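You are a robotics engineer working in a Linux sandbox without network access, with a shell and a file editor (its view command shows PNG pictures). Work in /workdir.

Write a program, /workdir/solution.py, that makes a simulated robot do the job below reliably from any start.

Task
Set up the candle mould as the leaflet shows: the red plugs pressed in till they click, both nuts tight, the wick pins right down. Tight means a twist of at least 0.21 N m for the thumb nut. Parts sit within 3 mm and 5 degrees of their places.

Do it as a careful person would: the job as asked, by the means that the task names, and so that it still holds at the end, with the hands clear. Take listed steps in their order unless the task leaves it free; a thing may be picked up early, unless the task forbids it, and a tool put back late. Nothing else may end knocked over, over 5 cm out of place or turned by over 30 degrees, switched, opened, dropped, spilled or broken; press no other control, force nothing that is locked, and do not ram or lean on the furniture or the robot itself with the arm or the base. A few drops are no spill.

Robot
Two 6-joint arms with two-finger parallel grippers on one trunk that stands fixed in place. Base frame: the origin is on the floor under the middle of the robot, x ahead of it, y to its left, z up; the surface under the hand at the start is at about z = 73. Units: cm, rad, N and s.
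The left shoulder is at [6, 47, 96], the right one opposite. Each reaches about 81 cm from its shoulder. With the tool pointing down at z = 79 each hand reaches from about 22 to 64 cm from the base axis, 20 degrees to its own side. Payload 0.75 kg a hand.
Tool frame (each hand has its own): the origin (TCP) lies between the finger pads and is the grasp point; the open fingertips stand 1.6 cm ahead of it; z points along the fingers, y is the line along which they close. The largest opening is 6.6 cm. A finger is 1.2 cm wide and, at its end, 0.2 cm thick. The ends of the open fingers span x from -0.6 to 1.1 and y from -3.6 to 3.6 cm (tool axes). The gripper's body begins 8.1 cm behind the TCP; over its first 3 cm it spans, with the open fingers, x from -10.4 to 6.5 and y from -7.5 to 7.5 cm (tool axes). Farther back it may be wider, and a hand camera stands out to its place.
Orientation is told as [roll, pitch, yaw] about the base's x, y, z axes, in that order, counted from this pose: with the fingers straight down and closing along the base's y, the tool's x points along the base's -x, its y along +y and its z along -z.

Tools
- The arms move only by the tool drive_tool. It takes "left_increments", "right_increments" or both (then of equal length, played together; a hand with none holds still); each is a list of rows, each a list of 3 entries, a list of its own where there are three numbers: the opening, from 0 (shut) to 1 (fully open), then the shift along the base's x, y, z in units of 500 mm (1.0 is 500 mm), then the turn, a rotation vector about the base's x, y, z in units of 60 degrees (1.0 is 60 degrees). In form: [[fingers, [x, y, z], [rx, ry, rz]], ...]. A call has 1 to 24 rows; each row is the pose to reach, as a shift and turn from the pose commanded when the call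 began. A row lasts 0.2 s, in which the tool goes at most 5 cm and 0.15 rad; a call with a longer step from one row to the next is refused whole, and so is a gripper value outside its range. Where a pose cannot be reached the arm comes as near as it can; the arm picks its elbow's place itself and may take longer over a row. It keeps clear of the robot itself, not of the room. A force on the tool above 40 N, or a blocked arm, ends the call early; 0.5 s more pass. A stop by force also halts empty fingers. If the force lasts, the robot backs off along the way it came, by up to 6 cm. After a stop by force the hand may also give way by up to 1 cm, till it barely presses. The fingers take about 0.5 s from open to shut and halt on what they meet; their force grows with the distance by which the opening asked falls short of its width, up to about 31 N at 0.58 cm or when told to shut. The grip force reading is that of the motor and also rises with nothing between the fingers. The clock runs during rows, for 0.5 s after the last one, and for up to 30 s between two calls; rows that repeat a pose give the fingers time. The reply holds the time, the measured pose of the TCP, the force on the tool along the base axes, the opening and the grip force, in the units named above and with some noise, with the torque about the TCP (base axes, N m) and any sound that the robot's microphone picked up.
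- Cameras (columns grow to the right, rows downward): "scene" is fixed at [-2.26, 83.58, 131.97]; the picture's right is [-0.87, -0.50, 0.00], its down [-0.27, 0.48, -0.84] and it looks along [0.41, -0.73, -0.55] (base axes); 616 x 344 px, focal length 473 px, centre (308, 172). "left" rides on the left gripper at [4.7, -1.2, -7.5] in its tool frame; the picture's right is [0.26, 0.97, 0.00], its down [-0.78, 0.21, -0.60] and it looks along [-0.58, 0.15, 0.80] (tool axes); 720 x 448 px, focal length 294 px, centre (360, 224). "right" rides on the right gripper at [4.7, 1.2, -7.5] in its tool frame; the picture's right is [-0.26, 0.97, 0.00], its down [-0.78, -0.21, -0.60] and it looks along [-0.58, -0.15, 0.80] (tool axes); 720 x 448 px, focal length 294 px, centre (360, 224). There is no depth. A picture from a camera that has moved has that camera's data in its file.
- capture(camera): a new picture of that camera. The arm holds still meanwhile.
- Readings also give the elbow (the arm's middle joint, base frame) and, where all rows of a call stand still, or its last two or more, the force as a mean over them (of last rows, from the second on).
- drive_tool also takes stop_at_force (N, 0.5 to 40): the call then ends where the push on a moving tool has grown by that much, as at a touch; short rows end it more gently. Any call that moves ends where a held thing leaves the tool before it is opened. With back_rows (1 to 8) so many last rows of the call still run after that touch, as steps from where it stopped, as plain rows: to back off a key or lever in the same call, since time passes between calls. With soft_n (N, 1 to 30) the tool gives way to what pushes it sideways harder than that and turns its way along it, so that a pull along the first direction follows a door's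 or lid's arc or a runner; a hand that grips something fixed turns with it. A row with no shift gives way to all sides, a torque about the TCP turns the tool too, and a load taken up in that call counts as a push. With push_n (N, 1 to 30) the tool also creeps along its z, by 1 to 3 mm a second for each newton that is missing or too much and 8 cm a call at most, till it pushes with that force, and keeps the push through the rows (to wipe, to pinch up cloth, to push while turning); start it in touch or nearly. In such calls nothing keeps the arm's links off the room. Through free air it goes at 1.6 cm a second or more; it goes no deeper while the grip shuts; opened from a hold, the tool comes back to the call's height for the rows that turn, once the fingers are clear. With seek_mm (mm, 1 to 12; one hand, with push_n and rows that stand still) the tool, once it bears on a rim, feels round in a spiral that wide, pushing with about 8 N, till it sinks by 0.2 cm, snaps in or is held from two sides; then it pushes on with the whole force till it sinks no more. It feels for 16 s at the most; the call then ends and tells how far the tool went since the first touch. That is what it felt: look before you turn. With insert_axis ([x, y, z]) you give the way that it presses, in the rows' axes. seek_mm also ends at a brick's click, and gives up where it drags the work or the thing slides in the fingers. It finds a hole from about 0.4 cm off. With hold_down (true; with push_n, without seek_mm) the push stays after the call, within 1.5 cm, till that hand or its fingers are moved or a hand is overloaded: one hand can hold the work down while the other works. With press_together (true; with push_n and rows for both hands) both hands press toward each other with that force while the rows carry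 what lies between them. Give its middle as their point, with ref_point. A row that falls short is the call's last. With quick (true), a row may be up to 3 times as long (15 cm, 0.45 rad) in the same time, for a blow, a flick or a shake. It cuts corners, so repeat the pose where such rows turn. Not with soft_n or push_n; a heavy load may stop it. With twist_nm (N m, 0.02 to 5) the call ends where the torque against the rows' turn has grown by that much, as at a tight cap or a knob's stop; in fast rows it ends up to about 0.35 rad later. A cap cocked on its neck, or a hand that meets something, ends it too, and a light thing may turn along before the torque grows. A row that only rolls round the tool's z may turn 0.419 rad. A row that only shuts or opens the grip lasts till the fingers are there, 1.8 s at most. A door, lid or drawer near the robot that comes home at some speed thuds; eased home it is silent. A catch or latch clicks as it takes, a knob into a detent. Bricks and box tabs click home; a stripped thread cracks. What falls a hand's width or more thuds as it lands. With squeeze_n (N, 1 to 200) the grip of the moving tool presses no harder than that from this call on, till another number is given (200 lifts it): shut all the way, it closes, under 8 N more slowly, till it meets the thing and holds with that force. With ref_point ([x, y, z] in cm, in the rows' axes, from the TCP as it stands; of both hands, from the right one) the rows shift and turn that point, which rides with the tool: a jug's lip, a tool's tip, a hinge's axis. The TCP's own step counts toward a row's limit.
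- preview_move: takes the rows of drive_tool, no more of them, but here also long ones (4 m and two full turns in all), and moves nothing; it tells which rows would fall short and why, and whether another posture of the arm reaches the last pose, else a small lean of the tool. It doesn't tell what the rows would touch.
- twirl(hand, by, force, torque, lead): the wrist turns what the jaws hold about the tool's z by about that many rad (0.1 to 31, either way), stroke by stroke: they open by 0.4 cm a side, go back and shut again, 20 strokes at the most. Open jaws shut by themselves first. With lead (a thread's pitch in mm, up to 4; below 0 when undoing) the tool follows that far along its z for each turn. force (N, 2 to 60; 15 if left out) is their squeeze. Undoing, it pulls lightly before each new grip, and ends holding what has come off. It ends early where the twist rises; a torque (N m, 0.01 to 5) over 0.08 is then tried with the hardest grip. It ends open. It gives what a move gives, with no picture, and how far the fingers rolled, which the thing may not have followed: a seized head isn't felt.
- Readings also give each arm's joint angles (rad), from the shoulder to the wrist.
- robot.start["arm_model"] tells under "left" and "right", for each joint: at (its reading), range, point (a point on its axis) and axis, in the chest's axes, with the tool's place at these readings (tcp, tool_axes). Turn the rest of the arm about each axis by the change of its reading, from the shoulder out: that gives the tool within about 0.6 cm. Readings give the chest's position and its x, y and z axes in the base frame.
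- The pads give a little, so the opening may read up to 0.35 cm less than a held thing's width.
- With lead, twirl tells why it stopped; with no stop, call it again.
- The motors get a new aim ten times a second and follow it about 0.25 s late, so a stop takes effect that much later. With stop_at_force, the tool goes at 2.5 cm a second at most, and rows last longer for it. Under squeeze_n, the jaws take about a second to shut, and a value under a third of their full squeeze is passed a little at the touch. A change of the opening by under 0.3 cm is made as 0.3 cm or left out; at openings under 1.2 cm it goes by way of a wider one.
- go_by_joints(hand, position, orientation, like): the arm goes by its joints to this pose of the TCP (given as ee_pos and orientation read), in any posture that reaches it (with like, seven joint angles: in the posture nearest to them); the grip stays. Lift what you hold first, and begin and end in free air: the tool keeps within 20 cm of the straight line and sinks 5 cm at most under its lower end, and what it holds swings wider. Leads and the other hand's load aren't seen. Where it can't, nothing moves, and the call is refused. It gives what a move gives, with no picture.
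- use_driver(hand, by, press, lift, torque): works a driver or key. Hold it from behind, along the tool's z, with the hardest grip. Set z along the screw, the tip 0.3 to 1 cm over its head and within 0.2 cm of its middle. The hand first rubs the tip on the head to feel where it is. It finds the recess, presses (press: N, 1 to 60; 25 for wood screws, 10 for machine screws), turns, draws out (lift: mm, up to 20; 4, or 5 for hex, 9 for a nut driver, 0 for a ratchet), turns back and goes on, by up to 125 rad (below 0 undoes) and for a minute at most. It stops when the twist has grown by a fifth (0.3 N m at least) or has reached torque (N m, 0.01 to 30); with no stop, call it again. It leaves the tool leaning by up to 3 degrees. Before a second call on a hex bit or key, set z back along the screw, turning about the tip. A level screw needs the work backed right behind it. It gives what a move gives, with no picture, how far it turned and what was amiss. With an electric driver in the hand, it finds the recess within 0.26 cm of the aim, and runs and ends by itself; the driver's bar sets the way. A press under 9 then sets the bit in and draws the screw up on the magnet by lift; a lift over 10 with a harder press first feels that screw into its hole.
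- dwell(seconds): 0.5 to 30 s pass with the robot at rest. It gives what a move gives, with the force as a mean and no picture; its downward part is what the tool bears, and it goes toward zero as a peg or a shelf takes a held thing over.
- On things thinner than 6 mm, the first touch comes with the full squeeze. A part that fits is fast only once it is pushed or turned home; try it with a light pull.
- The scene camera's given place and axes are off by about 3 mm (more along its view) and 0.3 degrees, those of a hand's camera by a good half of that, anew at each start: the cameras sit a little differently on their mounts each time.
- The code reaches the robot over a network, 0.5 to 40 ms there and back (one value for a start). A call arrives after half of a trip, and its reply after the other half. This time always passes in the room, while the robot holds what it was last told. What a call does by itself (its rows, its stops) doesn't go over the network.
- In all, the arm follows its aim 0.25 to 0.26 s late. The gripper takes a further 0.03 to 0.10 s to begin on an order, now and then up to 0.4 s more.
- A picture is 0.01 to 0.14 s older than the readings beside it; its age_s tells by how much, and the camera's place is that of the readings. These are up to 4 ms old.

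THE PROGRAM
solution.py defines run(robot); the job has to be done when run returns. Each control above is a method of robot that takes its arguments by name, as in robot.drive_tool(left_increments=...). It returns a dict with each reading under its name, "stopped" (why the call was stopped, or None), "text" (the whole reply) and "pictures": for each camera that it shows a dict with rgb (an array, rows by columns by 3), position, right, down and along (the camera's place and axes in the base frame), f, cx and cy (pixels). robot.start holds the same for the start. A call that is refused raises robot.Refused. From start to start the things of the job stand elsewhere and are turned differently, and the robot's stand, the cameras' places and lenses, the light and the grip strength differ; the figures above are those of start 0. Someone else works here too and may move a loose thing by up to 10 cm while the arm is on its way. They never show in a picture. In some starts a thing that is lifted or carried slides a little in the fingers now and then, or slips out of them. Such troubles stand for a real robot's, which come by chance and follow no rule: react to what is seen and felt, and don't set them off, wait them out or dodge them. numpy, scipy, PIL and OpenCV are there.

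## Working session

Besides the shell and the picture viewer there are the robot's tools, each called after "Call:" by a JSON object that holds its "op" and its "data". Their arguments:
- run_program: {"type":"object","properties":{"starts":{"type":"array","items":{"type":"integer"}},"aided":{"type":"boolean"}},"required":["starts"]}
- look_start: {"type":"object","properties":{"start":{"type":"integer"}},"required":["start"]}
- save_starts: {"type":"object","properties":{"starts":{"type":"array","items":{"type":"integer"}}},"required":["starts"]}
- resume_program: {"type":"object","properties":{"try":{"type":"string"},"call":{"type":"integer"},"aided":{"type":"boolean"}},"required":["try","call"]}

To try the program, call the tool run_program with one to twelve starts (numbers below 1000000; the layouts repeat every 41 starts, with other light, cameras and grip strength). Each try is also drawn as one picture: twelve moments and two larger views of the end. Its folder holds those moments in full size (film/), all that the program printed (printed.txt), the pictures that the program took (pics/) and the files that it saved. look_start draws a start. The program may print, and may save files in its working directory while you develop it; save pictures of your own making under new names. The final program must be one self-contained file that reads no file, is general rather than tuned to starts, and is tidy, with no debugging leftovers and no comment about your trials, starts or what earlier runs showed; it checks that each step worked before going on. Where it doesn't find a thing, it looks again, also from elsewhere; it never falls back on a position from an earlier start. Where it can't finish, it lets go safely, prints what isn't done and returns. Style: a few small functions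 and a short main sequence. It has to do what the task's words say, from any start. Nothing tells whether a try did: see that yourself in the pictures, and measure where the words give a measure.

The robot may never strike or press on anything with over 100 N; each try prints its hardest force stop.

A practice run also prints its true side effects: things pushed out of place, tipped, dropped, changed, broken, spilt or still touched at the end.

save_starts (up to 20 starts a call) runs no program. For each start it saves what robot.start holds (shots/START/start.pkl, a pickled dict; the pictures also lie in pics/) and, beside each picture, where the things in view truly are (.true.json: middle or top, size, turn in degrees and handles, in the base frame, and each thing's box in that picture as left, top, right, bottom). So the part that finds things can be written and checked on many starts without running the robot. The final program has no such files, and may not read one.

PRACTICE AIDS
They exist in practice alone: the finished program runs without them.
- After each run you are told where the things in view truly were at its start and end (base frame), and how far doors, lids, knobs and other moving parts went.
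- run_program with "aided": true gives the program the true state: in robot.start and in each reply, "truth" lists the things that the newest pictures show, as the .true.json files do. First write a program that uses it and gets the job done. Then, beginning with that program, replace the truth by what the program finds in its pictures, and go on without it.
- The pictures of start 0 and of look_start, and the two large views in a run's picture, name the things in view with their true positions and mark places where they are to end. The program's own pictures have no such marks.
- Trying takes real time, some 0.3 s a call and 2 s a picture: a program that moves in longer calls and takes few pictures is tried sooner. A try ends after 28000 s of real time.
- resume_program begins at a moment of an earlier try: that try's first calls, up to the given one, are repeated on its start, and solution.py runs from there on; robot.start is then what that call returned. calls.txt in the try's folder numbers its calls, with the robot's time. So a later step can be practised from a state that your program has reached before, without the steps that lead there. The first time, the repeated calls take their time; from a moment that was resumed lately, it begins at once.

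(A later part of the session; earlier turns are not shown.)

Call:
{"op": "run_program", "data": {"starts": [0,1,2,6,7,9,10,12,14,16,19,26], "aided": true}}

```text
start 0: the program ran to its end; ended at 878 s after 392 calls; force stops 0; side effects: none; picture: runs/027_start0/film.png
truly, at the start (base frame, cm): pouring pan middle [31.5, 11.0, 73.7], turned -97.0 degrees; wick bar middle [44.0, 12.5, 73.6], turned 92.0 degrees; mould tube middle [45.5, -23.8, 77.2], turned 6.0 degrees; wick pin middle [58.2, -9.5, 80.0], turned -90.0 degrees; mould tube middle [49.3, -15.2, 77.2], turned 97.0 degrees; wick pin middle [58.2, -12.9, 80.0], turned -90.0 degrees; wick pin middle [58.2, -16.3, 80.0], turned -90.0 degrees; mould tube middle [56.8, 13.0, 77.2], turned -106.0 degrees; wick pin middle [58.2, -19.7, 80.0], turned -90.0 degrees; rubber plug middle [32.9, 40.2, 74.2], turned -1.0 degrees; rubber plug middle [30.2, 31.3, 74.2], turned -100.0 degrees; rubber plug middle [50.0, 32.2, 74.2], turned 154.0 degrees; rubber plug middle [40.4, 33.9, 74.2], turned -95.0 degrees; thumb nut middle [59.5, 41.8, 73.7], turned -148.0 degrees; thumb nut middle [56.2, 29.2, 73.7], turned -164.0 degrees; green gift box left lid wing middle [33.0, -64.6, 73.1], turned to 0.0 degrees (shut 90.0, open 0.0)
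truly, at the end (base frame, cm): pouring pan middle [30.9, 10.8, 73.7], turned -99.0 degrees; wick bar middle [44.0, 12.5, 73.6], turned 92.0 degrees; mould tube middle [45.3, -24.0, 77.2], turned 7.0 degrees; wick pin middle [45.3, -9.3, 73.5], turned 65.0 degrees; mould tube middle [49.3, -15.2, 77.2], turned 97.0 degrees; wick pin middle [58.4, -3.4, 73.5], turned -29.0 degrees; mould tube middle [33.0, -19.9, 77.2], turned 145.0 degrees; wick pin middle [58.1, -16.3, 80.0], turned -76.0 degrees; mould tube middle [56.8, 13.0, 77.2], turned -106.0 degrees; wick pin middle [58.3, -19.5, 80.0], turned -81.0 degrees; rubber plug middle [30.3, 28.3, 75.0], turned 0.0 degrees; rubber plug middle [38.5, 10.0, 74.4], turned 169.0 degrees; rubber plug middle [50.0, 32.2, 74.2], turned 154.0 degrees; rubber plug middle [36.8, 6.8, 74.7], turned -78.0 degrees; thumb nut middle [62.2, 30.3, 74.0], turned -149.0 degrees; thumb nut middle [55.7, 29.3, 73.7], turned -168.0 degrees
truly, parts that move: green gift box left lid wing turns from 90 (shut) to 0 (open) degrees: 0 at the start, 0 to 0 on the way, 0 at the end

start 1: the program ran to its end; ended at 817 s after 381 calls; force stops 0; side effects: none; picture: runs/027_start1/film.png
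truly, at the start (base frame, cm): pouring pan middle [32.3, -9.2, 73.7], turned -84.0 degrees; wick bar middle [40.1, -19.8, 73.6], turned -85.0 degrees; mould tube middle [55.9, -5.1, 77.2], turned 173.0 degrees; wick pin middle [58.2, -29.5, 80.0], turned -90.0 degrees; mould tube middle [43.8, -41.6, 77.2], turned 135.0 degrees; wick pin middle [58.2, -32.9, 80.0], turned -90.0 degrees; mould tube middle [34.5, -36.3, 77.2], turned -7.0 degrees; wick pin middle [58.2, -36.3, 80.0], turned -90.0 degrees; mould tube middle [49.3, -33.1, 77.2], turned 24.0 degrees; wick pin middle [58.2, -39.7, 80.0], turned -90.0 degrees; rubber plug middle [35.2, 18.3, 74.2], turned -76.0 degrees; rubber plug middle [31.5, 10.8, 74.2], turned -100.0 degrees; rubber plug middle [47.8, 18.2, 74.2], turned 113.0 degrees; rubber plug middle [42.2, 5.4, 74.2], turned 3.0 degrees; thumb nut middle [62.1, 17.8, 73.7], turned 163.0 degrees; thumb nut middle [56.4, 8.9, 73.7], turned -51.0 degrees
truly, at the end (base frame, cm): pouring pan middle [32.3, -9.2, 73.7], turned -84.0 degrees; wick bar middle [40.1, -19.8, 73.6], turned -85.0 degrees; mould tube middle [55.9, -5.1, 77.2], turned 173.0 degrees; mould tube middle [39.7, 0.4, 77.2], turned -47.0 degrees; wick pin middle [57.5, -17.7, 73.7], turned 140.0 degrees; mould tube middle [32.5, -35.7, 77.2], turned -20.0 degrees; wick pin middle [55.5, -8.1, 75.2], turned 83.0 degrees; mould tube middle [49.3, -33.1, 77.2], turned 24.0 degrees; wick pin middle [55.7, -15.9, 74.9], turned 65.0 degrees; rubber plug middle [46.4, 9.8, 74.2], turned 100.0 degrees; rubber plug middle [35.3, 8.2, 75.0], turned -60.0 degrees; rubber plug middle [45.3, 13.7, 74.2], turned -20.0 degrees; rubber plug middle [42.3, 5.3, 74.2], turned 0.0 degrees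; thumb nut middle [62.1, 17.8, 73.7], turned 163.0 degrees; thumb nut middle [56.4, 8.9, 73.7], turned -51.0 degrees; tea packet middle [33.7, -59.0, 73.9], turned -90.0 degrees

start 2: the program ran to its end; ended at 875 s after 384 calls; force stops 0; side effects: none; picture: runs/027_start2/film.png
truly, at the start (base frame, cm): pouring pan middle [29.4, -10.4, 73.7], turned -95.0 degrees; wick bar middle [37.4, -12.3, 73.6], turned -94.0 degrees; mould tube middle [36.4, -33.0, 77.2], turned -47.0 degrees; wick pin middle [53.2, -24.5, 80.0], turned -90.0 degrees; mould tube middle [45.7, -42.4, 77.2], turned -138.0 degrees; wick pin middle [53.2, -27.9, 80.0], turned -90.0 degrees; mould tube middle [46.5, -33.6, 77.2], turned 174.0 degrees; wick pin middle [53.2, -31.3, 80.0], turned -90.0 degrees; mould tube middle [51.6, -13.3, 77.2], turned -38.0 degrees; wick pin middle [53.2, -34.7, 80.0], turned -90.0 degrees; rubber plug middle [28.1, 22.0, 74.2], turned 19.0 degrees; rubber plug middle [32.0, 7.7, 74.2], turned -77.0 degrees; rubber plug middle [35.7, 22.0, 74.2], turned 72.0 degrees; rubber plug middle [32.3, 15.7, 74.2], turned -86.0 degrees; thumb nut middle [49.3, 22.0, 73.7], turned 171.0 degrees; thumb nut middle [53.3, 14.8, 73.7], turned 153.0 degrees
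truly, at the end (base frame, cm): pouring pan middle [29.4, -10.4, 73.7], turned -95.0 degrees; wick bar middle [37.4, -12.3, 73.6], turned -94.0 degrees; mould tube middle [36.4, -33.0, 77.2], turned -47.0 degrees; wick pin middle [51.7, -12.7, 79.2], turned -67.0 degrees; mould tube middle [38.4, 17.8, 77.2], turned 31.0 degrees; wick pin middle [49.9, -11.0, 73.5], turned 178.0 degrees; mould tube middle [46.5, -33.6, 77.2], turned 174.0 degrees; wick pin middle [46.9, -16.6, 75.3], turned 178.0 degrees; mould tube middle [51.6, -13.3, 77.2], turned -37.0 degrees; wick pin middle [58.0, -24.0, 73.5], turned 6.0 degrees; rubber plug middle [34.0, 6.1, 74.7], turned 154.0 degrees; rubber plug middle [28.1, 14.4, 74.2], turned -104.0 degrees; rubber plug middle [27.9, 7.6, 75.0], turned 1.0 degrees; rubber plug middle [32.7, 15.8, 74.2], turned -85.0 degrees; thumb nut middle [49.3, 22.0, 73.7], turned 171.0 degrees; thumb nut middle [53.3, 14.8, 73.7], turned 153.0 degrees

start 6: the program crashed; ended at 803 s after 370 calls; force stops 1, the hardest at 40 N; side effects: mould plug0 is still touched; picture: runs/027_start6/film.png
truly, at the start (base frame, cm): pouring pan middle [24.6, -12.2, 73.7], turned -89.0 degrees; wick bar middle [31.3, -13.0, 73.6], turned -85.0 degrees; mould tube middle [35.3, -37.4, 77.2], turned -131.0 degrees; wick pin middle [53.2, -29.5, 80.0], turned -90.0 degrees; mould tube middle [47.1, -40.5, 77.2], turned -156.0 degrees; wick pin middle [53.2, -32.9, 80.0], turned -90.0 degrees; mould tube middle [52.3, -20.1, 77.2], turned -142.0 degrees; wick pin middle [53.2, -36.3, 80.0], turned -90.0 degrees; mould tube middle [59.9, -40.3, 77.2], turned 52.0 degrees; wick pin middle [53.2, -39.7, 80.0], turned -90.0 degrees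; rubber plug middle [26.7, 17.0, 74.2], turned -23.0 degrees; rubber plug middle [25.7, 6.3, 74.2], turned -156.0 degrees; rubber plug middle [34.7, 20.6, 74.2], turned -118.0 degrees; rubber plug middle [40.4, 11.2, 74.2], turned -62.0 degrees; thumb nut middle [42.5, 19.1, 73.7], turned -73.0 degrees; thumb nut middle [50.8, 15.7, 73.7], turned 142.0 degrees
truly, at the end (base frame, cm): pouring pan middle [25.2, -14.9, 73.7], turned -86.0 degrees; wick bar middle [31.3, -13.0, 73.6], turned -85.0 degrees; mould tube middle [35.3, -37.4, 77.2], turned -131.0 degrees; wick pin middle [50.5, -19.1, 73.5], turned -13.0 degrees; mould tube middle [38.3, -43.4, 74.7], turned 107.0 degrees; wick pin middle [47.9, -24.9, 75.0], turned -177.0 degrees; mould tube middle [52.4, -20.1, 77.2], turned -143.0 degrees; wick pin middle [54.9, -14.5, 73.5], turned -173.0 degrees; mould tube middle [59.9, -40.3, 77.2], turned 52.0 degrees; wick pin middle [51.2, -23.3, 74.9], turned -64.0 degrees; rubber plug middle [35.3, 7.8, 74.2], turned 164.0 degrees; rubber plug middle [23.6, 2.9, 74.2], turned 82.0 degrees; rubber plug middle [34.9, 3.8, 74.2], turned -11.0 degrees; rubber plug middle [40.4, 11.2, 74.2], turned -66.0 degrees; thumb nut middle [42.5, 19.2, 73.7], turned -73.0 degrees; thumb nut middle [50.8, 15.7, 73.7], turned 142.0 degrees
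Traceback (most recent call last):
  File "/workdir/dev/core.py", line 1552, in move
    self.put(arm, carry.end)
    ~~~~~~~~^^^^^^^^^^^^^^^^
  File "/workdir/dev/core.py", line 1476, in put
    self.set_down(arm, T)
    ~~~~~~~~~~~~~^^^^^^^^
  File "/workdir/dev/core.py", line 1465, in set_down
    self.bring(arm, pose(UP * HOVER) @ T)
    ~~~~~~~~~~^^^^^^^^^^^^^^^^^^^^^^^^^^^
  File "/workdir/dev/core.py", line 1363, in bring
    self.travel(arm, arm.geometry.joints(T @ inv(arm.grip)))
    ~~~~~~~~~~~^^^^^^^^^^^^^^^^^^^^^^^^^^^^^^^^^^^^^^^^^^^^^
  File "/workdir/dev/core.py", line 890, in travel
    raise Trouble(f"the {arm.side} arm has no clear way")
core.Trouble: the left arm has no clear way

During handling of the above exception, another exception occurred:

Traceback (most recent call last):
  File "solution.py", line 48, in run
    try: job(r)
         ~~~^^^
  File "solution.py", line 44, in job
    j.due=c.part.kind; print('RIGHT',c.part.kind.name,round(c.start[2,2],1),'->',round(c.end[2,2],1),round(c.hold.tilt/DEG),c.hold.grip.depth); j.move(c)
                                                                                                                                                ~~~~~~^^^
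  File "/workdir/dev/core.py", line 1562, in move
    self.recover(carry)
    ~~~~~~~~~~~~^^^^^^^
  File "/workdir/dev/core.py", line 1542, in recover
    raise Trouble(f"a {part.kind.name} cannot be put back")
core.Trouble: a plug cannot be put back

start 7: the program ran to its end; ended at 961 s after 433 calls; force stops 0; side effects: none; picture: runs/027_start7/film.png
truly, at the start (base frame, cm): pouring pan middle [32.3, -7.2, 73.7], turned -95.0 degrees; wick bar middle [41.8, 2.7, 73.6], turned -98.0 degrees; mould tube middle [55.1, -9.8, 77.2], turned -169.0 degrees; wick pin middle [58.2, -14.5, 80.0], turned -90.0 degrees; mould tube middle [35.3, -26.0, 77.2], turned 14.0 degrees; wick pin middle [58.2, -17.9, 80.0], turned -90.0 degrees; mould tube middle [50.6, -35.2, 77.2], turned 130.0 degrees; wick pin middle [58.2, -21.3, 80.0], turned -90.0 degrees; mould tube middle [56.4, -1.5, 77.2], turned -108.0 degrees; wick pin middle [58.2, -24.7, 80.0], turned -90.0 degrees; rubber plug middle [36.1, 33.6, 74.2], turned -93.0 degrees; rubber plug middle [33.9, 25.5, 74.2], turned -89.0 degrees; rubber plug middle [45.7, 35.2, 74.2], turned -12.0 degrees; rubber plug middle [33.0, 14.1, 74.2], turned -136.0 degrees; thumb nut middle [52.8, 31.7, 73.7], turned 140.0 degrees; thumb nut middle [48.7, 25.8, 73.7], turned -96.0 degrees
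truly, at the end (base frame, cm): pouring pan middle [32.3, -7.2, 73.7], turned -95.0 degrees; wick bar middle [41.8, 2.7, 73.6], turned -98.0 degrees; mould tube middle [55.0, -9.9, 77.2], turned -169.0 degrees; wick pin middle [55.2, -9.2, 79.2], turned -55.0 degrees; mould tube middle [35.3, -26.0, 77.2], turned 14.0 degrees; wick pin middle [59.4, -11.3, 73.5], turned 58.0 degrees; mould tube middle [39.0, 14.0, 77.2], turned 171.0 degrees; wick pin middle [58.8, -9.2, 73.5], turned -134.0 degrees; mould tube middle [57.0, -0.9, 77.2], turned -69.0 degrees; wick pin middle [57.5, -8.6, 74.0], turned 108.0 degrees; rubber plug middle [41.0, -16.3, 74.2], turned -60.0 degrees; rubber plug middle [33.9, 25.5, 74.2], turned -89.0 degrees; rubber plug middle [62.9, 38.0, 74.2], turned -127.0 degrees; rubber plug middle [37.9, -14.5, 74.7], turned 174.0 degrees; thumb nut middle [52.4, 25.9, 73.7], turned 133.0 degrees; thumb nut middle [54.9, 21.6, 73.7], turned -103.0 degrees

start 9: the program crashed; ended at 628 s after 298 calls; force stops 0; side effects: none; picture: runs/027_start9/film.png
truly, at the start (base frame, cm): pouring pan middle [28.3, 11.5, 73.7], turned 94.0 degrees; wick bar middle [38.0, 6.2, 73.6], turned -92.0 degrees; mould tube middle [39.4, -18.3, 77.2], turned -150.0 degrees; wick pin middle [53.2, -9.5, 80.0], turned -90.0 degrees; mould tube middle [31.3, -18.6, 77.2], turned 146.0 degrees; wick pin middle [53.2, -12.9, 80.0], turned -90.0 degrees; mould tube middle [50.2, -30.7, 77.2], turned -7.0 degrees; wick pin middle [53.2, -16.3, 80.0], turned -90.0 degrees; mould tube middle [32.8, -7.2, 77.2], turned -98.0 degrees; wick pin middle [53.2, -19.7, 80.0], turned -90.0 degrees; rubber plug middle [27.3, 38.4, 74.2], turned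 -136.0 degrees; rubber plug middle [27.3, 30.1, 74.2], turned -98.0 degrees; rubber plug middle [43.0, 30.2, 74.2], turned -101.0 degrees; rubber plug middle [36.9, 23.4, 74.2], turned -92.0 degrees; thumb nut middle [51.1, 37.4, 73.7], turned -32.0 degrees; thumb nut middle [52.0, 21.0, 73.7], turned -92.0 degrees
truly, at the end (base frame, cm): pouring pan middle [28.3, 11.5, 73.7], turned 94.0 degrees; wick bar middle [38.0, 6.2, 73.6], turned -92.0 degrees; mould tube middle [39.4, -18.3, 77.2], turned -150.0 degrees; mould tube middle [31.3, -18.6, 77.2], turned 146.0 degrees; wick pin middle [54.2, -1.5, 73.5], turned 139.0 degrees; mould tube middle [55.7, -28.6, 74.7], turned -68.0 degrees; wick pin middle [53.1, -16.1, 80.0], turned -79.0 degrees; mould tube middle [32.8, -7.2, 77.2], turned -98.0 degrees; rubber plug middle [35.5, 36.8, 74.2], turned -151.0 degrees; rubber plug middle [36.1, 30.9, 74.2], turned -84.0 degrees; rubber plug middle [32.2, 29.3, 74.2], turned -97.0 degrees; rubber plug middle [36.9, 23.4, 74.2], turned -92.0 degrees; thumb nut middle [50.9, 37.3, 73.7], turned -34.0 degrees; thumb nut middle [51.4, 19.1, 73.7], turned -86.0 degrees; tea packet middle [28.7, -39.0, 73.9], turned -90.0 degrees; balm tin middle [27.7, -49.5, 73.9], turned -90.0 degrees
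Traceback (most recent call last):
  File "/workdir/dev/core.py", line 1555, in move
    self.find_anew(part)
    ~~~~~~~~~~~~~~^^^^^^
  File "/workdir/dev/core.py", line 1524, in find_anew
    self.search(part.pose[:3, 3])
    ~~~~~~~~~~~^^^^^^^^^^^^^^^^^^
  File "solution.py", line 21, in search
    outward=bearing(arm.geometry.root(),near); j.park(j.other(arm))
                                               ~~~~~~^^^^^^^^^^^^^^
  File "/workdir/dev/core.py", line 896, in park
    self.travel(arm, arm.rest)
    ~~~~~~~~~~~^^^^^^^^^^^^^^^
  File "/workdir/dev/core.py", line 890, in travel
    raise Trouble(f"the {arm.side} arm has no clear way")
core.Trouble: the left arm has no clear way

During handling of the above exception, another exception occurred:

Traceback (most recent call last):
  File "solution.py", line 48, in run
    try: job(r)
         ~~~^^^
  File "solution.py", line 44, in job
    j.due=c.part.kind; print('RIGHT',c.part.kind.name,round(c.start[2,2],1),'->',round(c.end[2,2],1),round(c.hold.tilt/DEG),c.hold.grip.depth); j.move(c)
                                                                                                                                                ~~~~~~^^^
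  File "/workdir/dev/core.py", line 1562, in move
    self.recover(carry)
    ~~~~~~~~~~~~^^^^^^^
  File "/workdir/dev/core.py", line 1545, in recover
    self.find_anew(part)
    ~~~~~~~~~~~~~~^^^^^^
  File "/workdir/dev/core.py", line 1523, in find_anew
    self.parts.remove(part)
    ~~~~~~~~~~~~~~~~~^^^^^^
ValueError: list.remove(x): x not in list

start 10: the program ran to its end; ended at 743 s after 355 calls; force stops 0; side effects: none; picture: runs/027_start10/film.png
truly, at the start (base frame, cm): pouring pan middle [23.9, -4.4, 73.7], turned -88.0 degrees; wick bar middle [31.6, -5.0, 73.6], turned -93.0 degrees; mould tube middle [45.7, -7.0, 77.2], turned 104.0 degrees; wick pin middle [48.2, -24.5, 80.0], turned -90.0 degrees; mould tube middle [32.1, -23.4, 77.2], turned -102.0 degrees; wick pin middle [48.2, -27.9, 80.0], turned -90.0 degrees; mould tube middle [52.1, -41.4, 77.2], turned -42.0 degrees; wick pin middle [48.2, -31.3, 80.0], turned -90.0 degrees; mould tube middle [48.1, -18.9, 77.2], turned 88.0 degrees; wick pin middle [48.2, -34.7, 80.0], turned -90.0 degrees; rubber plug middle [19.7, 23.6, 74.2], turned -70.0 degrees; rubber plug middle [26.2, 16.4, 74.2], turned -71.0 degrees; rubber plug middle [27.0, 24.1, 74.2], turned 93.0 degrees; rubber plug middle [39.1, 12.7, 74.2], turned -177.0 degrees; thumb nut middle [31.9, 18.3, 73.7], turned -92.0 degrees; thumb nut middle [48.1, 17.5, 73.7], turned 115.0 degrees
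truly, at the end (base frame, cm): pouring pan middle [23.9, -4.4, 73.7], turned -88.0 degrees; wick bar middle [31.6, -5.0, 73.6], turned -93.0 degrees; mould tube middle [45.7, -7.0, 77.2], turned 104.0 degrees; wick pin middle [47.5, 2.3, 73.5], turned -15.0 degrees; mould tube middle [32.1, -23.4, 77.2], turned -102.0 degrees; wick pin middle [51.2, -16.7, 73.5], turned 25.0 degrees; mould tube middle [51.6, -26.1, 74.7], turned -180.0 degrees; wick pin middle [43.7, -9.7, 75.3], turned 27.0 degrees; mould tube middle [48.0, -18.8, 77.2], turned 87.0 degrees; rubber plug middle [33.5, 16.7, 75.0], turned -60.0 degrees; rubber plug middle [29.5, 22.7, 74.7], turned -50.0 degrees; rubber plug middle [28.6, 10.0, 74.2], turned -151.0 degrees; rubber plug middle [39.1, 12.7, 74.2], turned -177.0 degrees; thumb nut middle [31.0, 19.7, 74.4], turned -175.0 degrees; thumb nut middle [47.9, 17.6, 73.7], turned 116.0 degrees; beeswax tealight middle [32.7, -54.5, 73.8], turned -90.0 degrees

start 12: the program ran to its end; ended at 856 s after 398 calls; force stops 0; side effects: mould tube1 on the floor; picture: runs/027_start12/film.png
truly, at the start (base frame, cm): pouring pan middle [36.7, -13.3, 73.7], turned -84.0 degrees; wick bar middle [46.8, -7.1, 73.6], turned -86.0 degrees; mould tube middle [60.7, -16.7, 77.2], turned -94.0 degrees; wick pin middle [63.2, -24.5, 80.0], turned -90.0 degrees; mould tube middle [45.0, -41.7, 77.2], turned -113.0 degrees; wick pin middle [63.2, -27.9, 80.0], turned -90.0 degrees; mould tube middle [49.6, -33.7, 77.2], turned -61.0 degrees; wick pin middle [63.2, -31.3, 80.0], turned -90.0 degrees; mould tube middle [36.4, -36.6, 77.2], turned -41.0 degrees; wick pin middle [63.2, -34.7, 80.0], turned -90.0 degrees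; rubber plug middle [37.6, 24.4, 74.2], turned -58.0 degrees; rubber plug middle [40.1, 16.4, 74.2], turned -113.0 degrees; rubber plug middle [51.9, 15.7, 74.2], turned -90.0 degrees; rubber plug middle [46.2, 15.0, 74.2], turned -90.0 degrees; thumb nut middle [71.1, 22.7, 73.7], turned 38.0 degrees; thumb nut middle [39.7, 6.5, 73.7], turned 124.0 degrees
truly, at the end (base frame, cm): pouring pan middle [36.9, -15.6, 73.7], turned -81.0 degrees; wick bar middle [46.8, -7.1, 73.6], turned -86.0 degrees; mould tube middle [60.7, -16.7, 77.2], turned -93.0 degrees; wick pin middle [63.1, -14.2, 73.5], turned 173.0 degrees; wick pin middle [65.2, -10.2, 73.5], turned 164.0 degrees; mould tube middle [49.6, -33.7, 77.2], turned -61.0 degrees; wick pin middle [66.4, -22.1, 73.5], turned -166.0 degrees; mould tube middle [36.4, -36.6, 77.2], turned -41.0 degrees; wick pin middle [68.5, -26.5, 73.5], turned 15.0 degrees; rubber plug middle [40.0, 3.7, 74.7], turned -105.0 degrees; rubber plug middle [35.0, 0.2, 74.9], turned -40.0 degrees; rubber plug middle [32.1, -1.0, 74.4], turned 16.0 degrees; rubber plug middle [46.2, 15.0, 74.2], turned -90.0 degrees; thumb nut middle [70.8, 22.7, 73.7], turned 39.0 degrees; thumb nut middle [43.2, 3.2, 73.7], turned 121.0 degrees; tea packet middle [38.5, -54.4, 73.9], turned -90.0 degrees

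start 14: the program ran to its end; ended at 956 s after 437 calls; force stops 0; side effects: mould tube2 on the floor; picture: runs/027_start14/film.png
truly, at the start (base frame, cm): pouring pan middle [37.5, -1.3, 73.7], turned -80.0 degrees; wick bar middle [40.7, -31.4, 73.6], turned -89.0 degrees; mould tube middle [55.8, -16.9, 77.2], turned 18.0 degrees; wick pin middle [58.2, -24.5, 80.0], turned -90.0 degrees; mould tube middle [31.1, -25.6, 77.2], turned 83.0 degrees; wick pin middle [58.2, -27.9, 80.0], turned -90.0 degrees; mould tube middle [46.2, -35.8, 77.2], turned 3.0 degrees; wick pin middle [58.2, -31.3, 80.0], turned -90.0 degrees; mould tube middle [33.7, -33.2, 77.2], turned -2.0 degrees; wick pin middle [58.2, -34.7, 80.0], turned -90.0 degrees; rubber plug middle [36.4, 24.2, 74.2], turned -166.0 degrees; rubber plug middle [36.7, 17.8, 74.2], turned -86.0 degrees; rubber plug middle [43.2, 23.6, 74.2], turned -157.0 degrees; rubber plug middle [56.3, 12.0, 74.2], turned -64.0 degrees; thumb nut middle [50.5, 22.3, 73.7], turned 104.0 degrees; thumb nut middle [58.0, -2.3, 73.7], turned 154.0 degrees
truly, at the end (base frame, cm): pouring pan middle [37.4, -4.3, 73.7], turned -78.0 degrees; wick bar middle [40.7, -31.5, 73.6], turned -90.0 degrees; mould tube middle [55.7, -16.9, 77.2], turned 17.0 degrees; wick pin middle [56.1, -16.5, 79.2], turned -64.0 degrees; mould tube middle [31.1, -25.6, 77.2], turned 83.0 degrees; wick pin middle [56.3, -5.4, 74.7], turned -79.0 degrees; mould tube middle [31.6, 17.1, 1.7], turned 99.0 degrees; wick pin middle [43.2, -13.8, 75.0], turned -131.0 degrees; mould tube middle [33.7, -33.2, 77.2], turned -2.0 degrees; wick pin middle [60.9, -22.8, 73.5], turned 175.0 degrees; rubber plug middle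 [33.7, 11.2, 74.7], turned 25.0 degrees; rubber plug middle [34.5, 15.5, 74.2], turned -71.0 degrees; rubber plug middle [31.2, -5.8, 75.0], turned 179.0 degrees; rubber plug middle [56.3, 12.0, 74.2], turned -64.0 degrees; thumb nut middle [50.5, 22.3, 73.7], turned 104.0 degrees; thumb nut middle [57.7, -2.7, 73.7], turned 154.0 degrees

start 16: the program ran to its end; ended at 934 s after 411 calls; force stops 1, the hardest at 40 N; side effects: none; picture: runs/027_start16/film.png
truly, at the start (base frame, cm): pouring pan middle [31.3, -25.3, 73.7], turned -86.0 degrees; wick bar middle [40.8, -12.2, 73.6], turned -87.0 degrees; mould tube middle [49.9, -57.5, 77.2], turned -15.0 degrees; wick pin middle [58.2, -34.5, 80.0], turned -90.0 degrees; mould tube middle [38.0, -51.4, 77.2], turned 7.0 degrees; wick pin middle [58.2, -37.9, 80.0], turned -90.0 degrees; mould tube middle [57.0, -23.6, 77.2], turned 119.0 degrees; wick pin middle [58.2, -41.3, 80.0], turned -90.0 degrees; mould tube middle [43.7, -36.9, 77.2], turned 129.0 degrees; wick pin middle [58.2, -44.7, 80.0], turned -90.0 degrees; rubber plug middle [35.8, 13.1, 74.2], turned -74.0 degrees; rubber plug middle [33.6, 0.0, 74.2], turned -109.0 degrees; rubber plug middle [44.9, 13.0, 74.2], turned 69.0 degrees; rubber plug middle [45.0, 6.6, 74.2], turned -92.0 degrees; thumb nut middle [58.5, 12.0, 73.7], turned -128.0 degrees; thumb nut middle [53.7, 6.1, 73.7], turned -163.0 degrees
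truly, at the end (base frame, cm): pouring pan middle [31.2, -25.4, 73.7], turned -86.0 degrees; wick bar middle [40.8, -12.2, 73.6], turned -87.0 degrees; mould tube middle [49.9, -57.5, 77.2], turned -15.0 degrees; wick pin middle [54.6, -14.8, 75.0], turned -56.0 degrees; mould tube middle [35.4, 5.2, 77.2], turned -110.0 degrees; wick pin middle [57.4, -23.8, 79.2], turned -34.0 degrees; mould tube middle [56.9, -23.4, 77.2], turned 113.0 degrees; wick pin middle [51.1, -32.3, 73.5], turned -62.0 degrees; mould tube middle [43.7, -36.9, 77.2], turned 129.0 degrees; wick pin middle [58.7, -25.7, 79.1], turned 6.0 degrees; rubber plug middle [35.2, 1.5, 74.5], turned -51.0 degrees; rubber plug middle [40.4, -38.2, 74.4], turned 82.0 degrees; rubber plug middle [31.2, -43.3, 75.0], turned 147.0 degrees; rubber plug middle [45.0, 6.6, 74.2], turned -92.0 degrees; thumb nut middle [58.5, 12.0, 73.7], turned -128.0 degrees; thumb nut middle [53.7, 4.2, 73.7], turned -162.0 degrees

start 19: the program ran to its end; ended at 981 s after 444 calls; force stops 0; side effects: none; picture: runs/027_start19/film.png
truly, at the start (base frame, cm): pouring pan middle [29.2, 10.4, 73.7], turned -88.0 degrees; wick bar middle [38.2, 8.3, 73.6], turned 87.0 degrees; mould tube middle [38.7, -11.8, 77.2], turned -94.0 degrees; wick pin middle [53.2, -9.5, 80.0], turned -90.0 degrees; mould tube middle [45.0, -26.5, 77.2], turned -168.0 degrees; wick pin middle [53.2, -12.9, 80.0], turned -90.0 degrees; mould tube middle [50.7, 18.4, 77.2], turned 69.0 degrees; wick pin middle [53.2, -16.3, 80.0], turned -90.0 degrees; mould tube middle [45.9, -10.9, 77.2], turned -150.0 degrees; wick pin middle [53.2, -19.7, 80.0], turned -90.0 degrees; rubber plug middle [31.0, 36.5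, 74.2], turned -106.0 degrees; rubber plug middle [31.4, 28.8, 74.2], turned -102.0 degrees; rubber plug middle [38.6, 34.9, 74.2], turned -87.0 degrees; rubber plug middle [40.7, 28.3, 74.2], turned -150.0 degrees; thumb nut middle [48.0, 33.1, 73.7], turned 57.0 degrees; thumb nut middle [49.6, 25.7, 73.7], turned -7.0 degrees
truly, at the end (base frame, cm): pouring pan middle [29.2, 10.4, 73.7], turned -88.0 degrees; wick bar middle [38.2, 8.3, 73.6], turned 87.0 degrees; mould tube middle [38.7, -11.8, 77.2], turned -94.0 degrees; mould tube middle [33.3, -8.3, 77.2], turned -1.0 degrees; wick pin middle [54.4, -0.3, 73.5], turned -17.0 degrees; mould tube middle [50.7, 18.4, 77.2], turned 69.0 degrees; wick pin middle [49.4, -35.3, 73.5], turned -7.0 degrees; mould tube middle [45.9, -10.9, 77.2], turned -150.0 degrees; wick pin middle [54.9, -5.2, 73.9], turned 24.0 degrees; rubber plug middle [36.2, 29.2, 74.2], turned -117.0 degrees; rubber plug middle [41.1, -22.6, 75.0], turned 61.0 degrees; rubber plug middle [28.0, -22.5, 74.2], turned 19.0 degrees; rubber plug middle [40.7, 28.3, 74.2], turned -150.0 degrees; thumb nut middle [48.1, 32.9, 73.7], turned 56.0 degrees; thumb nut middle [31.7, 26.8, 73.7], turned -73.0 degrees; tea packet middle [28.7, -39.0, 73.9], turned -90.0 degrees

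start 26: the program ran to its end; ended at 844 s after 383 calls; force stops 0; side effects: none; picture: runs/027_start26/film.png
truly, at the start (base frame, cm): pouring pan middle [22.8, -2.2, 73.7], turned -98.0 degrees; wick bar middle [31.8, 3.1, 73.6], turned -93.0 degrees; mould tube middle [62.4, -27.3, 77.2], turned -114.0 degrees; wick pin middle [48.2, -14.5, 80.0], turned -90.0 degrees; mould tube middle [37.1, -26.5, 77.2], turned 170.0 degrees; wick pin middle [48.2, -17.9, 80.0], turned -90.0 degrees; mould tube middle [31.3, -18.8, 77.2], turned -170.0 degrees; wick pin middle [48.2, -21.3, 80.0], turned -90.0 degrees; mould tube middle [41.6, -16.0, 77.2], turned -59.0 degrees; wick pin middle [48.2, -24.7, 80.0], turned -90.0 degrees; rubber plug middle [25.1, 32.5, 74.2], turned 38.0 degrees; rubber plug middle [23.3, 21.7, 74.2], turned -108.0 degrees; rubber plug middle [42.8, 25.9, 74.2], turned -121.0 degrees; rubber plug middle [33.0, 22.9, 74.2], turned -93.0 degrees; thumb nut middle [44.9, 34.6, 73.7], turned 144.0 degrees; thumb nut middle [48.0, 15.3, 73.7], turned -163.0 degrees
truly, at the end (base frame, cm): pouring pan middle [22.2, -5.9, 73.7], turned -102.0 degrees; wick bar middle [31.8, 3.1, 73.6], turned -93.0 degrees; mould tube middle [22.7, 16.7, 77.2], turned 104.0 degrees; wick pin middle [46.6, 4.0, 73.5], turned 169.0 degrees; mould tube middle [37.1, -26.5, 77.2], turned 170.0 degrees; wick pin middle [44.6, 1.0, 73.5], turned 180.0 degrees; mould tube middle [31.3, -18.8, 77.2], turned -170.0 degrees; wick pin middle [48.5, -3.5, 73.5], turned -166.0 degrees; mould tube middle [41.6, -16.0, 77.2], turned -59.0 degrees; wick pin middle [49.7, -4.7, 73.5], turned -142.0 degrees; rubber plug middle [24.7, 32.5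, 74.5], turned 43.0 degrees; rubber plug middle [21.5, 33.8, 74.2], turned -124.0 degrees; rubber plug middle [28.1, 7.9, 74.7], turned 156.0 degrees; rubber plug middle [33.0, 22.9, 74.2], turned -93.0 degrees; thumb nut middle [36.6, 26.5, 74.4], turned -59.0 degrees; thumb nut middle [47.7, 15.1, 73.7], turned -161.0 degrees
```

```bash
cd /workdir/runs; for r in 027_start0 027_start6 027_start12; do echo == $r; sed -n '/checkpoint explored/,$p' $r/log.txt | grep -v 'settle\|STOP\|rivals\|located\|width' | cut -c1-170; done | head -230
```

```text
== 027_start0
== checkpoint explored call 54 t 91.7 {'cpu': (0, 10), 'go_by_joints': (2, 2), 'drive_tool': (28, 93), 'capture': (24, 34)}
  pick plug [-9.8 23.8  0. ] left tilt 10 0 hd -21 to [0.  2.5 1.2] hd -50 cost 0.4 t 50.1 call 54
DROP plug row 3
  trouble dropped on purpose [-8.4  22.22 20.43]
  found plug [ 7.71 16.35  2.34] [-0. -0. -1.] 0.96 84
  pick plug [-20.   21.3   0. ] left tilt 28 0 hd -58 to [ 0.  -7.5  1.2] hd -46 cost 0.8 t 140.5 call 72
DROP plug row 7
  trouble dropped on purpose [-19.93  21.54  10.87]
  found plug [-19.96  21.41   2.32] [ 0. -0. -1.] 0.96 156
  pick plug [-17.3  30.2   0. ] left tilt 0 0 hd -15 to [0.  2.5 1.2] hd -26 cost 0.6 t 184.5 call 91
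DROP plug row 4
  trouble dropped on purpose [-14.74  28.57  20.68]
  found plug [-14.67  19.35   2.38] [-0.  0. -1.] 0.94 135
  pick nut [ 6.  19.2  0. ] left tilt 28 0 hd -56 to [  0.  -11.8  14.4] hd -48 cost 0.7 t 217.2 call 109
DROP nut row 2
  trouble dropped on purpose [ 6.18 14.56 16.43]
  found nut [ 5.47 19.27  0.01] [-0.  0.  1.] 0.94 207
  pick nut [ 9.3 31.9  0.1] left tilt 28 0 hd -6 to [  0.  -11.8  14.4] hd -48 cost 0.6 t 254.0 call 129
DROP nut row 7
  trouble dropped on purpose [ 9.98  7.99 15.69]
NOT FOUND nut
  pick tube [ -4.6 -33.8   0. ] right tilt 42 0 hd -6 to [ 0.  -7.5  2.6] hd 84 cost 1.4 t 309.9 call 156
DROP tube row 2
  trouble dropped on purpose [ -5.38 -33.73  20.05]
  found tube [ -4.86 -33.97  -0.03] [ 0. -0.  1.] 0.88 291
  pick pin [  8.  -19.4   0.5] left tilt 58 0 hd -60 to [0.  7.5 2.6] hd -10 cost 4.2 t 297.9 call 175
DROP pin row 3
  trouble dropped on purpose [  6.09 -13.11  27.3 ]
  found pin [  1.03 -21.97   0.2 ] [-0.92  0.4   0.05] 0.84 93
  pick pin [  8.  -22.8   0.5] right tilt 42 0 hd -3 to [ 0.  -7.5  2.6] hd 48 cost 0.9 t 407.4 call 206
DROP pin row 7
  trouble dropped on purpose [  1.95 -11.87  31.29]
  found pin [  4.98 -19.11   0.2 ] [0.49 0.87 0.05] 0.91 115
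  pick pin [  8.  -26.2   0.5] right tilt 42 0 hd -6 to [ 0.  -7.5  2.6] hd 48 cost 0.9 t 464.0 call 227
DROP pin row 2
  trouble dropped on purpose [  6.24 -23.15  31.76]
  found pin [  7.95 -26.26   0.5 ] [-0. -0.  1.] 0.83 81
  pick pin [  8.  -29.6   0.5] right tilt 66 0 hd 51 to [0.  2.5 2.6] hd 41 cost 1.7 t 497.2 call 246
DROP pin row 7
  trouble dropped on purpose [  6.75 -25.17  30.49]
  found pin [  8.2  -29.49   0.52] [ 0.01 -0.    1.  ] 0.89 82
== checkpoint dropped call 266 t 536.4 {'cpu': (0, 137), 'go_by_joints': (12, 13), 'drive_tool': (184, 658), 'capture': (70, 98)}
RIGHT plug -1.0 -> 0.0 -125 0.5
  pick plug [ 7.7 16.4  2.3] left tilt -125 0 hd 110 to [-13.   -4.3   2. ] hd 147 cost 1.9 t 433.3 call 266
    in hand [-0.6 -0.  -0.2] [-0.1 -0.6 -0. ] [0.66, 0.47] 21 base [(1.0, 37)] [-0.  -0.1 -0.1] 
         true-est [-1.4 -1.   0.1] -60.0 90
NOT FOUND plug
RIGHT plug -1.0 -> 0.0 140 0.5
  pick plug [-20.   21.4   2.3] left tilt 140 0 hd 170 to [-13.   -4.3   2. ] hd -46 cost 1.3 t 603.3 call 299
    in hand [-0.8  0.1  1.4] [ 0.1 -0.2 -0. ] [0.5, 0.54] 31 base [(0.59, 103)] [-0.  0.  0.] 
         true-est [-2.7 -1.1 -0. ] -60.0 91
  found plug [-11.7   -0.05   2.35] [ 0. -0. -1.] 0.85 167
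RIGHT plug -1.0 -> 0.0 140 0.5
  pick plug [-14.7  19.4   2.4] left tilt 140 0 hd 113 to [-20.   17.1   2. ] hd 14 cost 1.2 t 682.6 call 326
    in hand [0.3 0.1 0.6] [ 0.1 -0.3 -0. ] [0.47, 0.45] 33 base [(0.0, 0)] [ 0. -0.  0.] 
         true-est [-0.1 -1.2  0.2] 1.0 90
NOT FOUND plug
RIGHT plug -1.0 -> 0.0 -130 0.5
  pick plug [-11.7  -0.1   2.4] left tilt -130 0 hd 143 to [-16.6  17.3   2. ] hd 177 cost 1.2 t 743.6 call 356
Trying again, since a plug is not where it was.
  found plug [-11.7   -0.07   2.35] [ 0. -0. -1.] 0.86 157
RIGHT plug -1.0 -> 0.0 -130 0.5
  pick plug [-11.7  -0.1   2.3] left tilt -130 0 hd 143 to [-16.6  17.3   2. ] hd 177 cost 1.2 t 800.6 call 369
Trying again, since a plug is not where it was.
  found plug [-11.7   -0.07   2.34] [ 0. -0. -1.] 0.9 157
RIGHT plug -1.0 -> 0.0 -130 0.5
  pick plug [-11.7  -0.1   2.3] left tilt -130 0 hd 143 to [-16.6  17.3   2. ] hd 177 cost 1.2 t 835.9 call 380
Trying again, since a plug is not where it was.
  found plug [-11.7   -0.08   2.35] [ 0. -0. -1.] 0.87 157
== 027_start6
== checkpoint explored call 55 t 91.7 {'cpu': (0, 7), 'go_by_joints': (2, 2), 'drive_tool': (29, 96), 'capture': (24, 35)}
  pick plug [-18.6  27.    0.1] right tilt 28 0 hd 84 to [ 0.  -7.5  1.2] hd -24 cost 1.0 t 91.7 call 55
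DROP plug row 4
  trouble dropped on purpose [-11.47  19.25  15.43]
  found plug [-18.64  26.98   2.31] [-0.  0. -1.] 0.95 91
  pick plug [-19.6  16.3   0. ] right tilt 0 0 hd 69 to [0.  2.5 1.2] hd 45 cost 0.4 t 140.9 call 75
DROP plug row 4
  trouble dropped on purpose [-13.42  13.98  19.91]
RECOVER out of the right arm's reach
  pick plug [-10.5  30.6   0.1] left tilt 20 0 hd -30 to [-12.   0.   0.] hd -28 cost 1.0 t 157.9 call 87
DROP plug row 2
  trouble dropped on purpose [-10.46  30.71  21.26]
  found plug [-10.41  30.82   2.32] [ 0. -0. -1.] 0.94 156
  pick nut [-2.7 29.   0.1] left tilt 20 0 hd -37 to [ 0.  11.8 14.4] hd -60 cost 0.5 t 217.8 call 107
DROP nut row 2
  trouble dropped on purpose [-2.62 29.13 22.45]
  found nut [-2.73 29.15  0.01] [0. 0. 1.] 0.94 207
  pick tube [  1.9 -30.5   0. ] right tilt 0 0 hd 9 to [ 0.  -7.5  2.6] hd 72 cost 0.4 t 187.6 call 125
DROP tube row 3
  trouble dropped on purpose [  2.56 -27.95  28.17]
  found tube [ -2.8  -31.75   1.77] [-0.96 -0.27  0.  ] 0.94 108
  pick pin [  8.  -19.5   0.5] right tilt 0 0 hd 20 to [ 0.  -7.5  2.6] hd 36 cost 0.1 t 282.0 call 144
DROP pin row 2
  trouble dropped on purpose [ 0.48 -7.37 28.54]
  found pin [  4.35 -15.53   0.2 ] [0.15 0.99 0.05] 0.87 121
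  pick pin [  8.  -22.8   0.5] right tilt 0 0 hd 28 to [ 0.  -7.5  2.6] hd 36 cost 0.2 t 314.6 call 163
DROP pin row 2
  trouble dropped on purpose [ 0.86 -8.03 28.09]
  found pin [12.56  3.81  0.22] [-0.01 -1.    0.05] 0.71 77
  pick pin [  8.  -26.2   0.5] right tilt 28 0 hd -12 to [0.  7.5 2.6] hd 48 cost 0.4 t 354.4 call 189
DROP pin row 4
  trouble dropped on purpose [ 5.96 -4.27 25.78]
  found pin [  9.05 -10.96   0.2 ] [0.11 0.99 0.05] 0.83 117
  pick pin [  8.  -29.6   0.5] right tilt 0 0 hd 8 to [ 0.  -7.5  2.6] hd 36 cost 0.0 t 404.8 call 209
DROP pin row 5
  trouble dropped on purpose [ 0.37 -7.38 28.79]
NOT FOUND pin
== checkpoint dropped call 235 t 457.5 {'cpu': (0, 123), 'go_by_joints': (11, 12), 'drive_tool': (161, 548), 'capture': (63, 90)}
RIGHT plug -1.0 -> 0.0 -130 0.5
  pick plug [-18.6  27.    2.3] left tilt -130 0 hd 78 to [-10.6  16.7   2. ] hd 27 cost 1.4 t 457.5 call 235
    in hand [-4.7 -0.   0.7] [-0.   0.3 -0. ] [0.55, 0.74] 23 base [(1.0, 7)] [ 0. -0. -0.] SLID
         true-est [-0.3  3.3  3.9] 180.0 90
  found plug [-21.69  12.83   2.42] [-0.  0. -1.] 0.74 115
RIGHT plug -1.0 -> 0.0 -135 0.5
  pick plug [-10.4  30.8   2.3] left tilt -135 0 hd 115 to [-10.6  16.7   2. ] hd 27 cost 1.1 t 530.4 call 267
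    in hand [-0.6 -0.3 -0.6] [-0.5  0.4 -0.1] [0.37, 0.26] 23 base [(1.0, 10)] [ 0. -0. -0.] 
         true-est [-1.2  1.1  1.9] 22.0 56
  found plug [-10.3   18.23   2.31] [ 0. -0. -1.] 0.96 158
RIGHT tube -0.0 -> 1.0 65 0.8
  pick tube [-11.  -34.    1.8] right tilt 65 0 hd -164 to [-16.6  15.5   0. ] hd 90 cost 1.1 t 561.1 call 302
Trying again, since the right arm has no clear way.
    in hand [ 0.8 -0.5  0. ] [0.  0.1 0.4] [0.85, 0.85] 28 base [(0.0, 0)] [ 0.  0. -0.] 
         true-est [-0.8 -0.1  0.3] -74.0 90
  found tube [ -2.88 -32.16   1.77] [-0.96 -0.29 -0.  ] 0.79 288
RIGHT plug -1.0 -> 0.0 -130 0.5
  pick plug [-21.7  12.8   2.4] right tilt -130 0 hd -74 to [-16.6  14.4   2. ] hd -153 cost 4.2 t 681.6 call 324
Trying again, since the right arm has no clear way.
    in hand [-1.9 -0.2 -2.9] [-0.9  9.6  0. ] [0.49, 0.74] 36 base [(0.0, 0)] [ 0.  0. -0.] 
         true-est [-0.5  2.2 -1.4] 99.0 171
  found plug [-21.64  12.93   2.37] [-0. -0. -1.] 0.92 152
RIGHT plug -1.0 -> 0.0 -130 0.5
  pick plug [-10.3  18.2   2.3] left tilt -130 0 hd 116 to [-15.1  14.6   2. ] hd 177 cost 2.8 t 759.1 call 354
Trying again, since the left arm has no clear way.
    in hand [ -3.3  -0.3 -19.5] [-1.1 -0.5  0. ] [0.52, 0.72] 40 base [(0.58, 111)] [ 0. -0. -0.] SLID
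         true-est [ -1.4   2.9 -17.7] 164.0 0
Traceback (most recent call last):
  File "/workdir/dev/core.py", line 1552, in move
    self.put(arm, carry.end)
    ~~~~~~~~^^^^^^^^^^^^^^^^
  File "/workdir/dev/core.py", line 1476, in put
    self.set_down(arm, T)
    ~~~~~~~~~~~~~^^^^^^^^
  File "/workdir/dev/core.py", line 1465, in set_down
    self.bring(arm, pose(UP * HOVER) @ T)
    ~~~~~~~~~~^^^^^^^^^^^^^^^^^^^^^^^^^^^
  File "/workdir/dev/core.py", line 1363, in bring
    self.travel(arm, arm.geometry.joints(T @ inv(arm.grip)))
    ~~~~~~~~~~~^^^^^^^^^^^^^^^^^^^^^^^^^^^^^^^^^^^^^^^^^^^^^
  File "/workdir/dev/core.py", line 890, in travel
    raise Trouble(f"the {arm.side} arm has no clear way")
core.Trouble: the left arm has no clear way

During handling of the above exception, another exception occurred:

Traceback (most recent call last):
  File "solution.py", line 48, in run
    try: job(r)
         ~~~^^^
  File "solution.py", line 44, in job
    j.due=c.part.kind; print('RIGHT',c.part.kind.name,round(c.start[2,2],1),'->',round(c.end[2,2],1),round(c.hold.tilt/DEG),c.hold.grip.depth); j.move(c)
                                                                                                                                                ~~~~~~^^^
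  File "/workdir/dev/core.py", line 1562, in move
    self.recover(carry)
    ~~~~~~~~~~~~^^^^^^^
  File "/workdir/dev/core.py", line 1542, in recover
    raise Trouble(f"a {part.kind.name} cannot be put back")
core.Trouble: a plug cannot be put back
== 027_start12
== checkpoint explored call 55 t 91.5 {'cpu': (0, 6), 'go_by_joints': (2, 2), 'drive_tool': (29, 93), 'capture': (24, 36)}
  pick plug [-3.3 20.7  0. ] left tilt 42 0 hd 2 to [0.  7.5 1.2] hd -6 cost 2.1 t 50.0 call 55
DROP plug row 2
  trouble dropped on purpose [-3.6  20.65 20.86]
  found plug [-3.1  20.84  2.3 ] [ 0. -0. -1.] 0.94 156
  pick plug [-15.2  21.4   0. ] left tilt 20 0 hd -41 to [-12.   0.   0.] hd -54 cost 0.4 t 146.0 call 74
DROP plug row 3
  trouble dropped on purpose [-12.62  14.91  12.37]
  found plug [-12.39  24.38   2.36] [-0. -0. -1.] 0.89 133
  pick plug [-17.7  29.4   0. ] left tilt 20 0 hd -23 to [-12.   0.   0.] hd -54 cost 0.6 t 180.2 call 92
DROP plug row 3
  trouble dropped on purpose [-14.22  23.81  12.74]
  found plug [-17.55  29.74   2.31] [ 0. -0. -1.] 0.97 168
  pick nut [-15.6  11.4   0. ] right tilt 20 0 hd 58 to [  0.  -11.8  14.4] hd 32 cost 0.1 t 91.5 call 110
DROP nut row 6
  trouble dropped on purpose [-3.85 -2.83 18.21]
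  found nut [-11.96   8.16   0.02] [-0. -0.  1.] 0.95 98
  pick nut [15.9 27.7  0. ] left tilt 42 0 hd -20 to [ 0.  11.8 14.4] hd -39 cost 0.9 t 222.3 call 130
DROP nut row 6
  trouble dropped on purpose [ 8.25 18.95 20.27]
  found nut [15.66 27.65  0.01] [-0.  0.  1.] 0.96 209
  pick tube [-10.2 -36.7   0.1] right tilt 20 0 hd 8 to [ 0.  -2.5  2.6] hd 27 cost 0.5 t 264.6 call 151
DROP tube row 4
  trouble dropped on purpose [ -6.96 -33.53  25.11]
NOT FOUND tube
  pick pin [  8.  -19.4   0.5] right tilt 50 0 hd -14 to [0.  7.5 2.6] hd 45 cost 1.3 t 341.5 call 179
DROP pin row 5
  trouble dropped on purpose [ 3.93 -3.56 25.52]
  found pin [  7.02 -15.67   0.23] [0.3  0.95 0.05] 0.88 109
  pick pin [  8.  -22.8   0.5] right tilt 35 0 hd -5 to [ 0.  -2.5  2.6] hd 39 cost 0.6 t 397.9 call 200
DROP pin row 2
  trouble dropped on purpose [ 1.56 -6.13 27.27]
  found pin [12.03  0.93  0.21] [ 0.03 -1.    0.05] 0.8 103
  pick pin [  8.  -26.2   0.5] right tilt 50 0 hd -21 to [0.  7.5 2.6] hd 45 cost 1.3 t 429.9 call 218
DROP pin row 3
  trouble dropped on purpose [  6.26 -12.95  24.54]
  found pin [13.13 -2.35  0.2 ] [ 0.08 -1.    0.05] 0.76 108
  pick pin [  8.  -29.6   0.5] right tilt 42 0 hd -24 to [0.  2.5 2.6] hd 54 cost 1.0 t 474.9 call 246
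DROP pin row 3
  trouble dropped on purpose [  6.38 -17.29  24.68]
  found pin [ 13.69 -28.01   0.19] [-0.06  1.    0.05] 0.87 100
== checkpoint dropped call 267 t 527.4 {'cpu': (0, 138), 'go_by_joints': (12, 16), 'drive_tool': (185, 619), 'capture': (70, 102)}
RIGHT plug -1.0 -> 0.0 135 0.5
  pick plug [-3.1 20.8  2.3] left tilt 135 0 hd -106 to [-19.8   8.7   2. ] hd -46 cost 1.9 t 497.8 call 267
    in hand [ 0.3 -0.5  1.6] [-0.   0.4  0.3] [0.5, 0.47] 32 base [(0.0, 0)] [ 0. -0.  0.] 
         true-est [-3.1 -0.8 -0. ] -60.0 90
NOT FOUND plug
RIGHT plug -1.0 -> 0.0 135 0.5
  pick plug [-12.4  24.4   2.4] left tilt 135 0 hd -108 to [-19.8   8.7   2. ] hd -46 cost 2.2 t 590.6 call 299
    in hand [0.4 0.1 1.6] [ 0.1  0.2 -0. ] [0.44, 0.56] 32 base [(1.0, 16)] [0. 0. 0.] 
         true-est [-0.7 -0.7 -0.7] -60.0 90
  found plug [-20.97   7.12   2.37] [ 0. -0. -1.] 0.73 154
RIGHT plug -1.0 -> 0.0 140 0.5
  pick plug [-17.6  29.7   2.3] left tilt 140 0 hd 157 to [-17.8  10.7   2. ] hd -46 cost 0.9 t 662.7 call 325
    in hand [ 0.1 -0.   1.5] [ 0.  -0.4  0. ] [0.45, 0.61] 31 base [(1.0, 2)] [ 0.  0. -0.] 
         true-est [-1.2 -0.4 -0.5] -59.0 90
NOT FOUND plug
RIGHT plug -1.0 -> 0.0 -125 0.5
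  pick plug [-21.    7.1   2.4] left tilt -125 0 hd 99 to [-19.8  14.7   2. ] hd -60 cost 1.7 t 726.6 call 357
Trying again, since the fingers got no good hold of a plug.
  found plug [-23.08   3.91   2.41] [ 0. -0. -1.] 0.73 153
```

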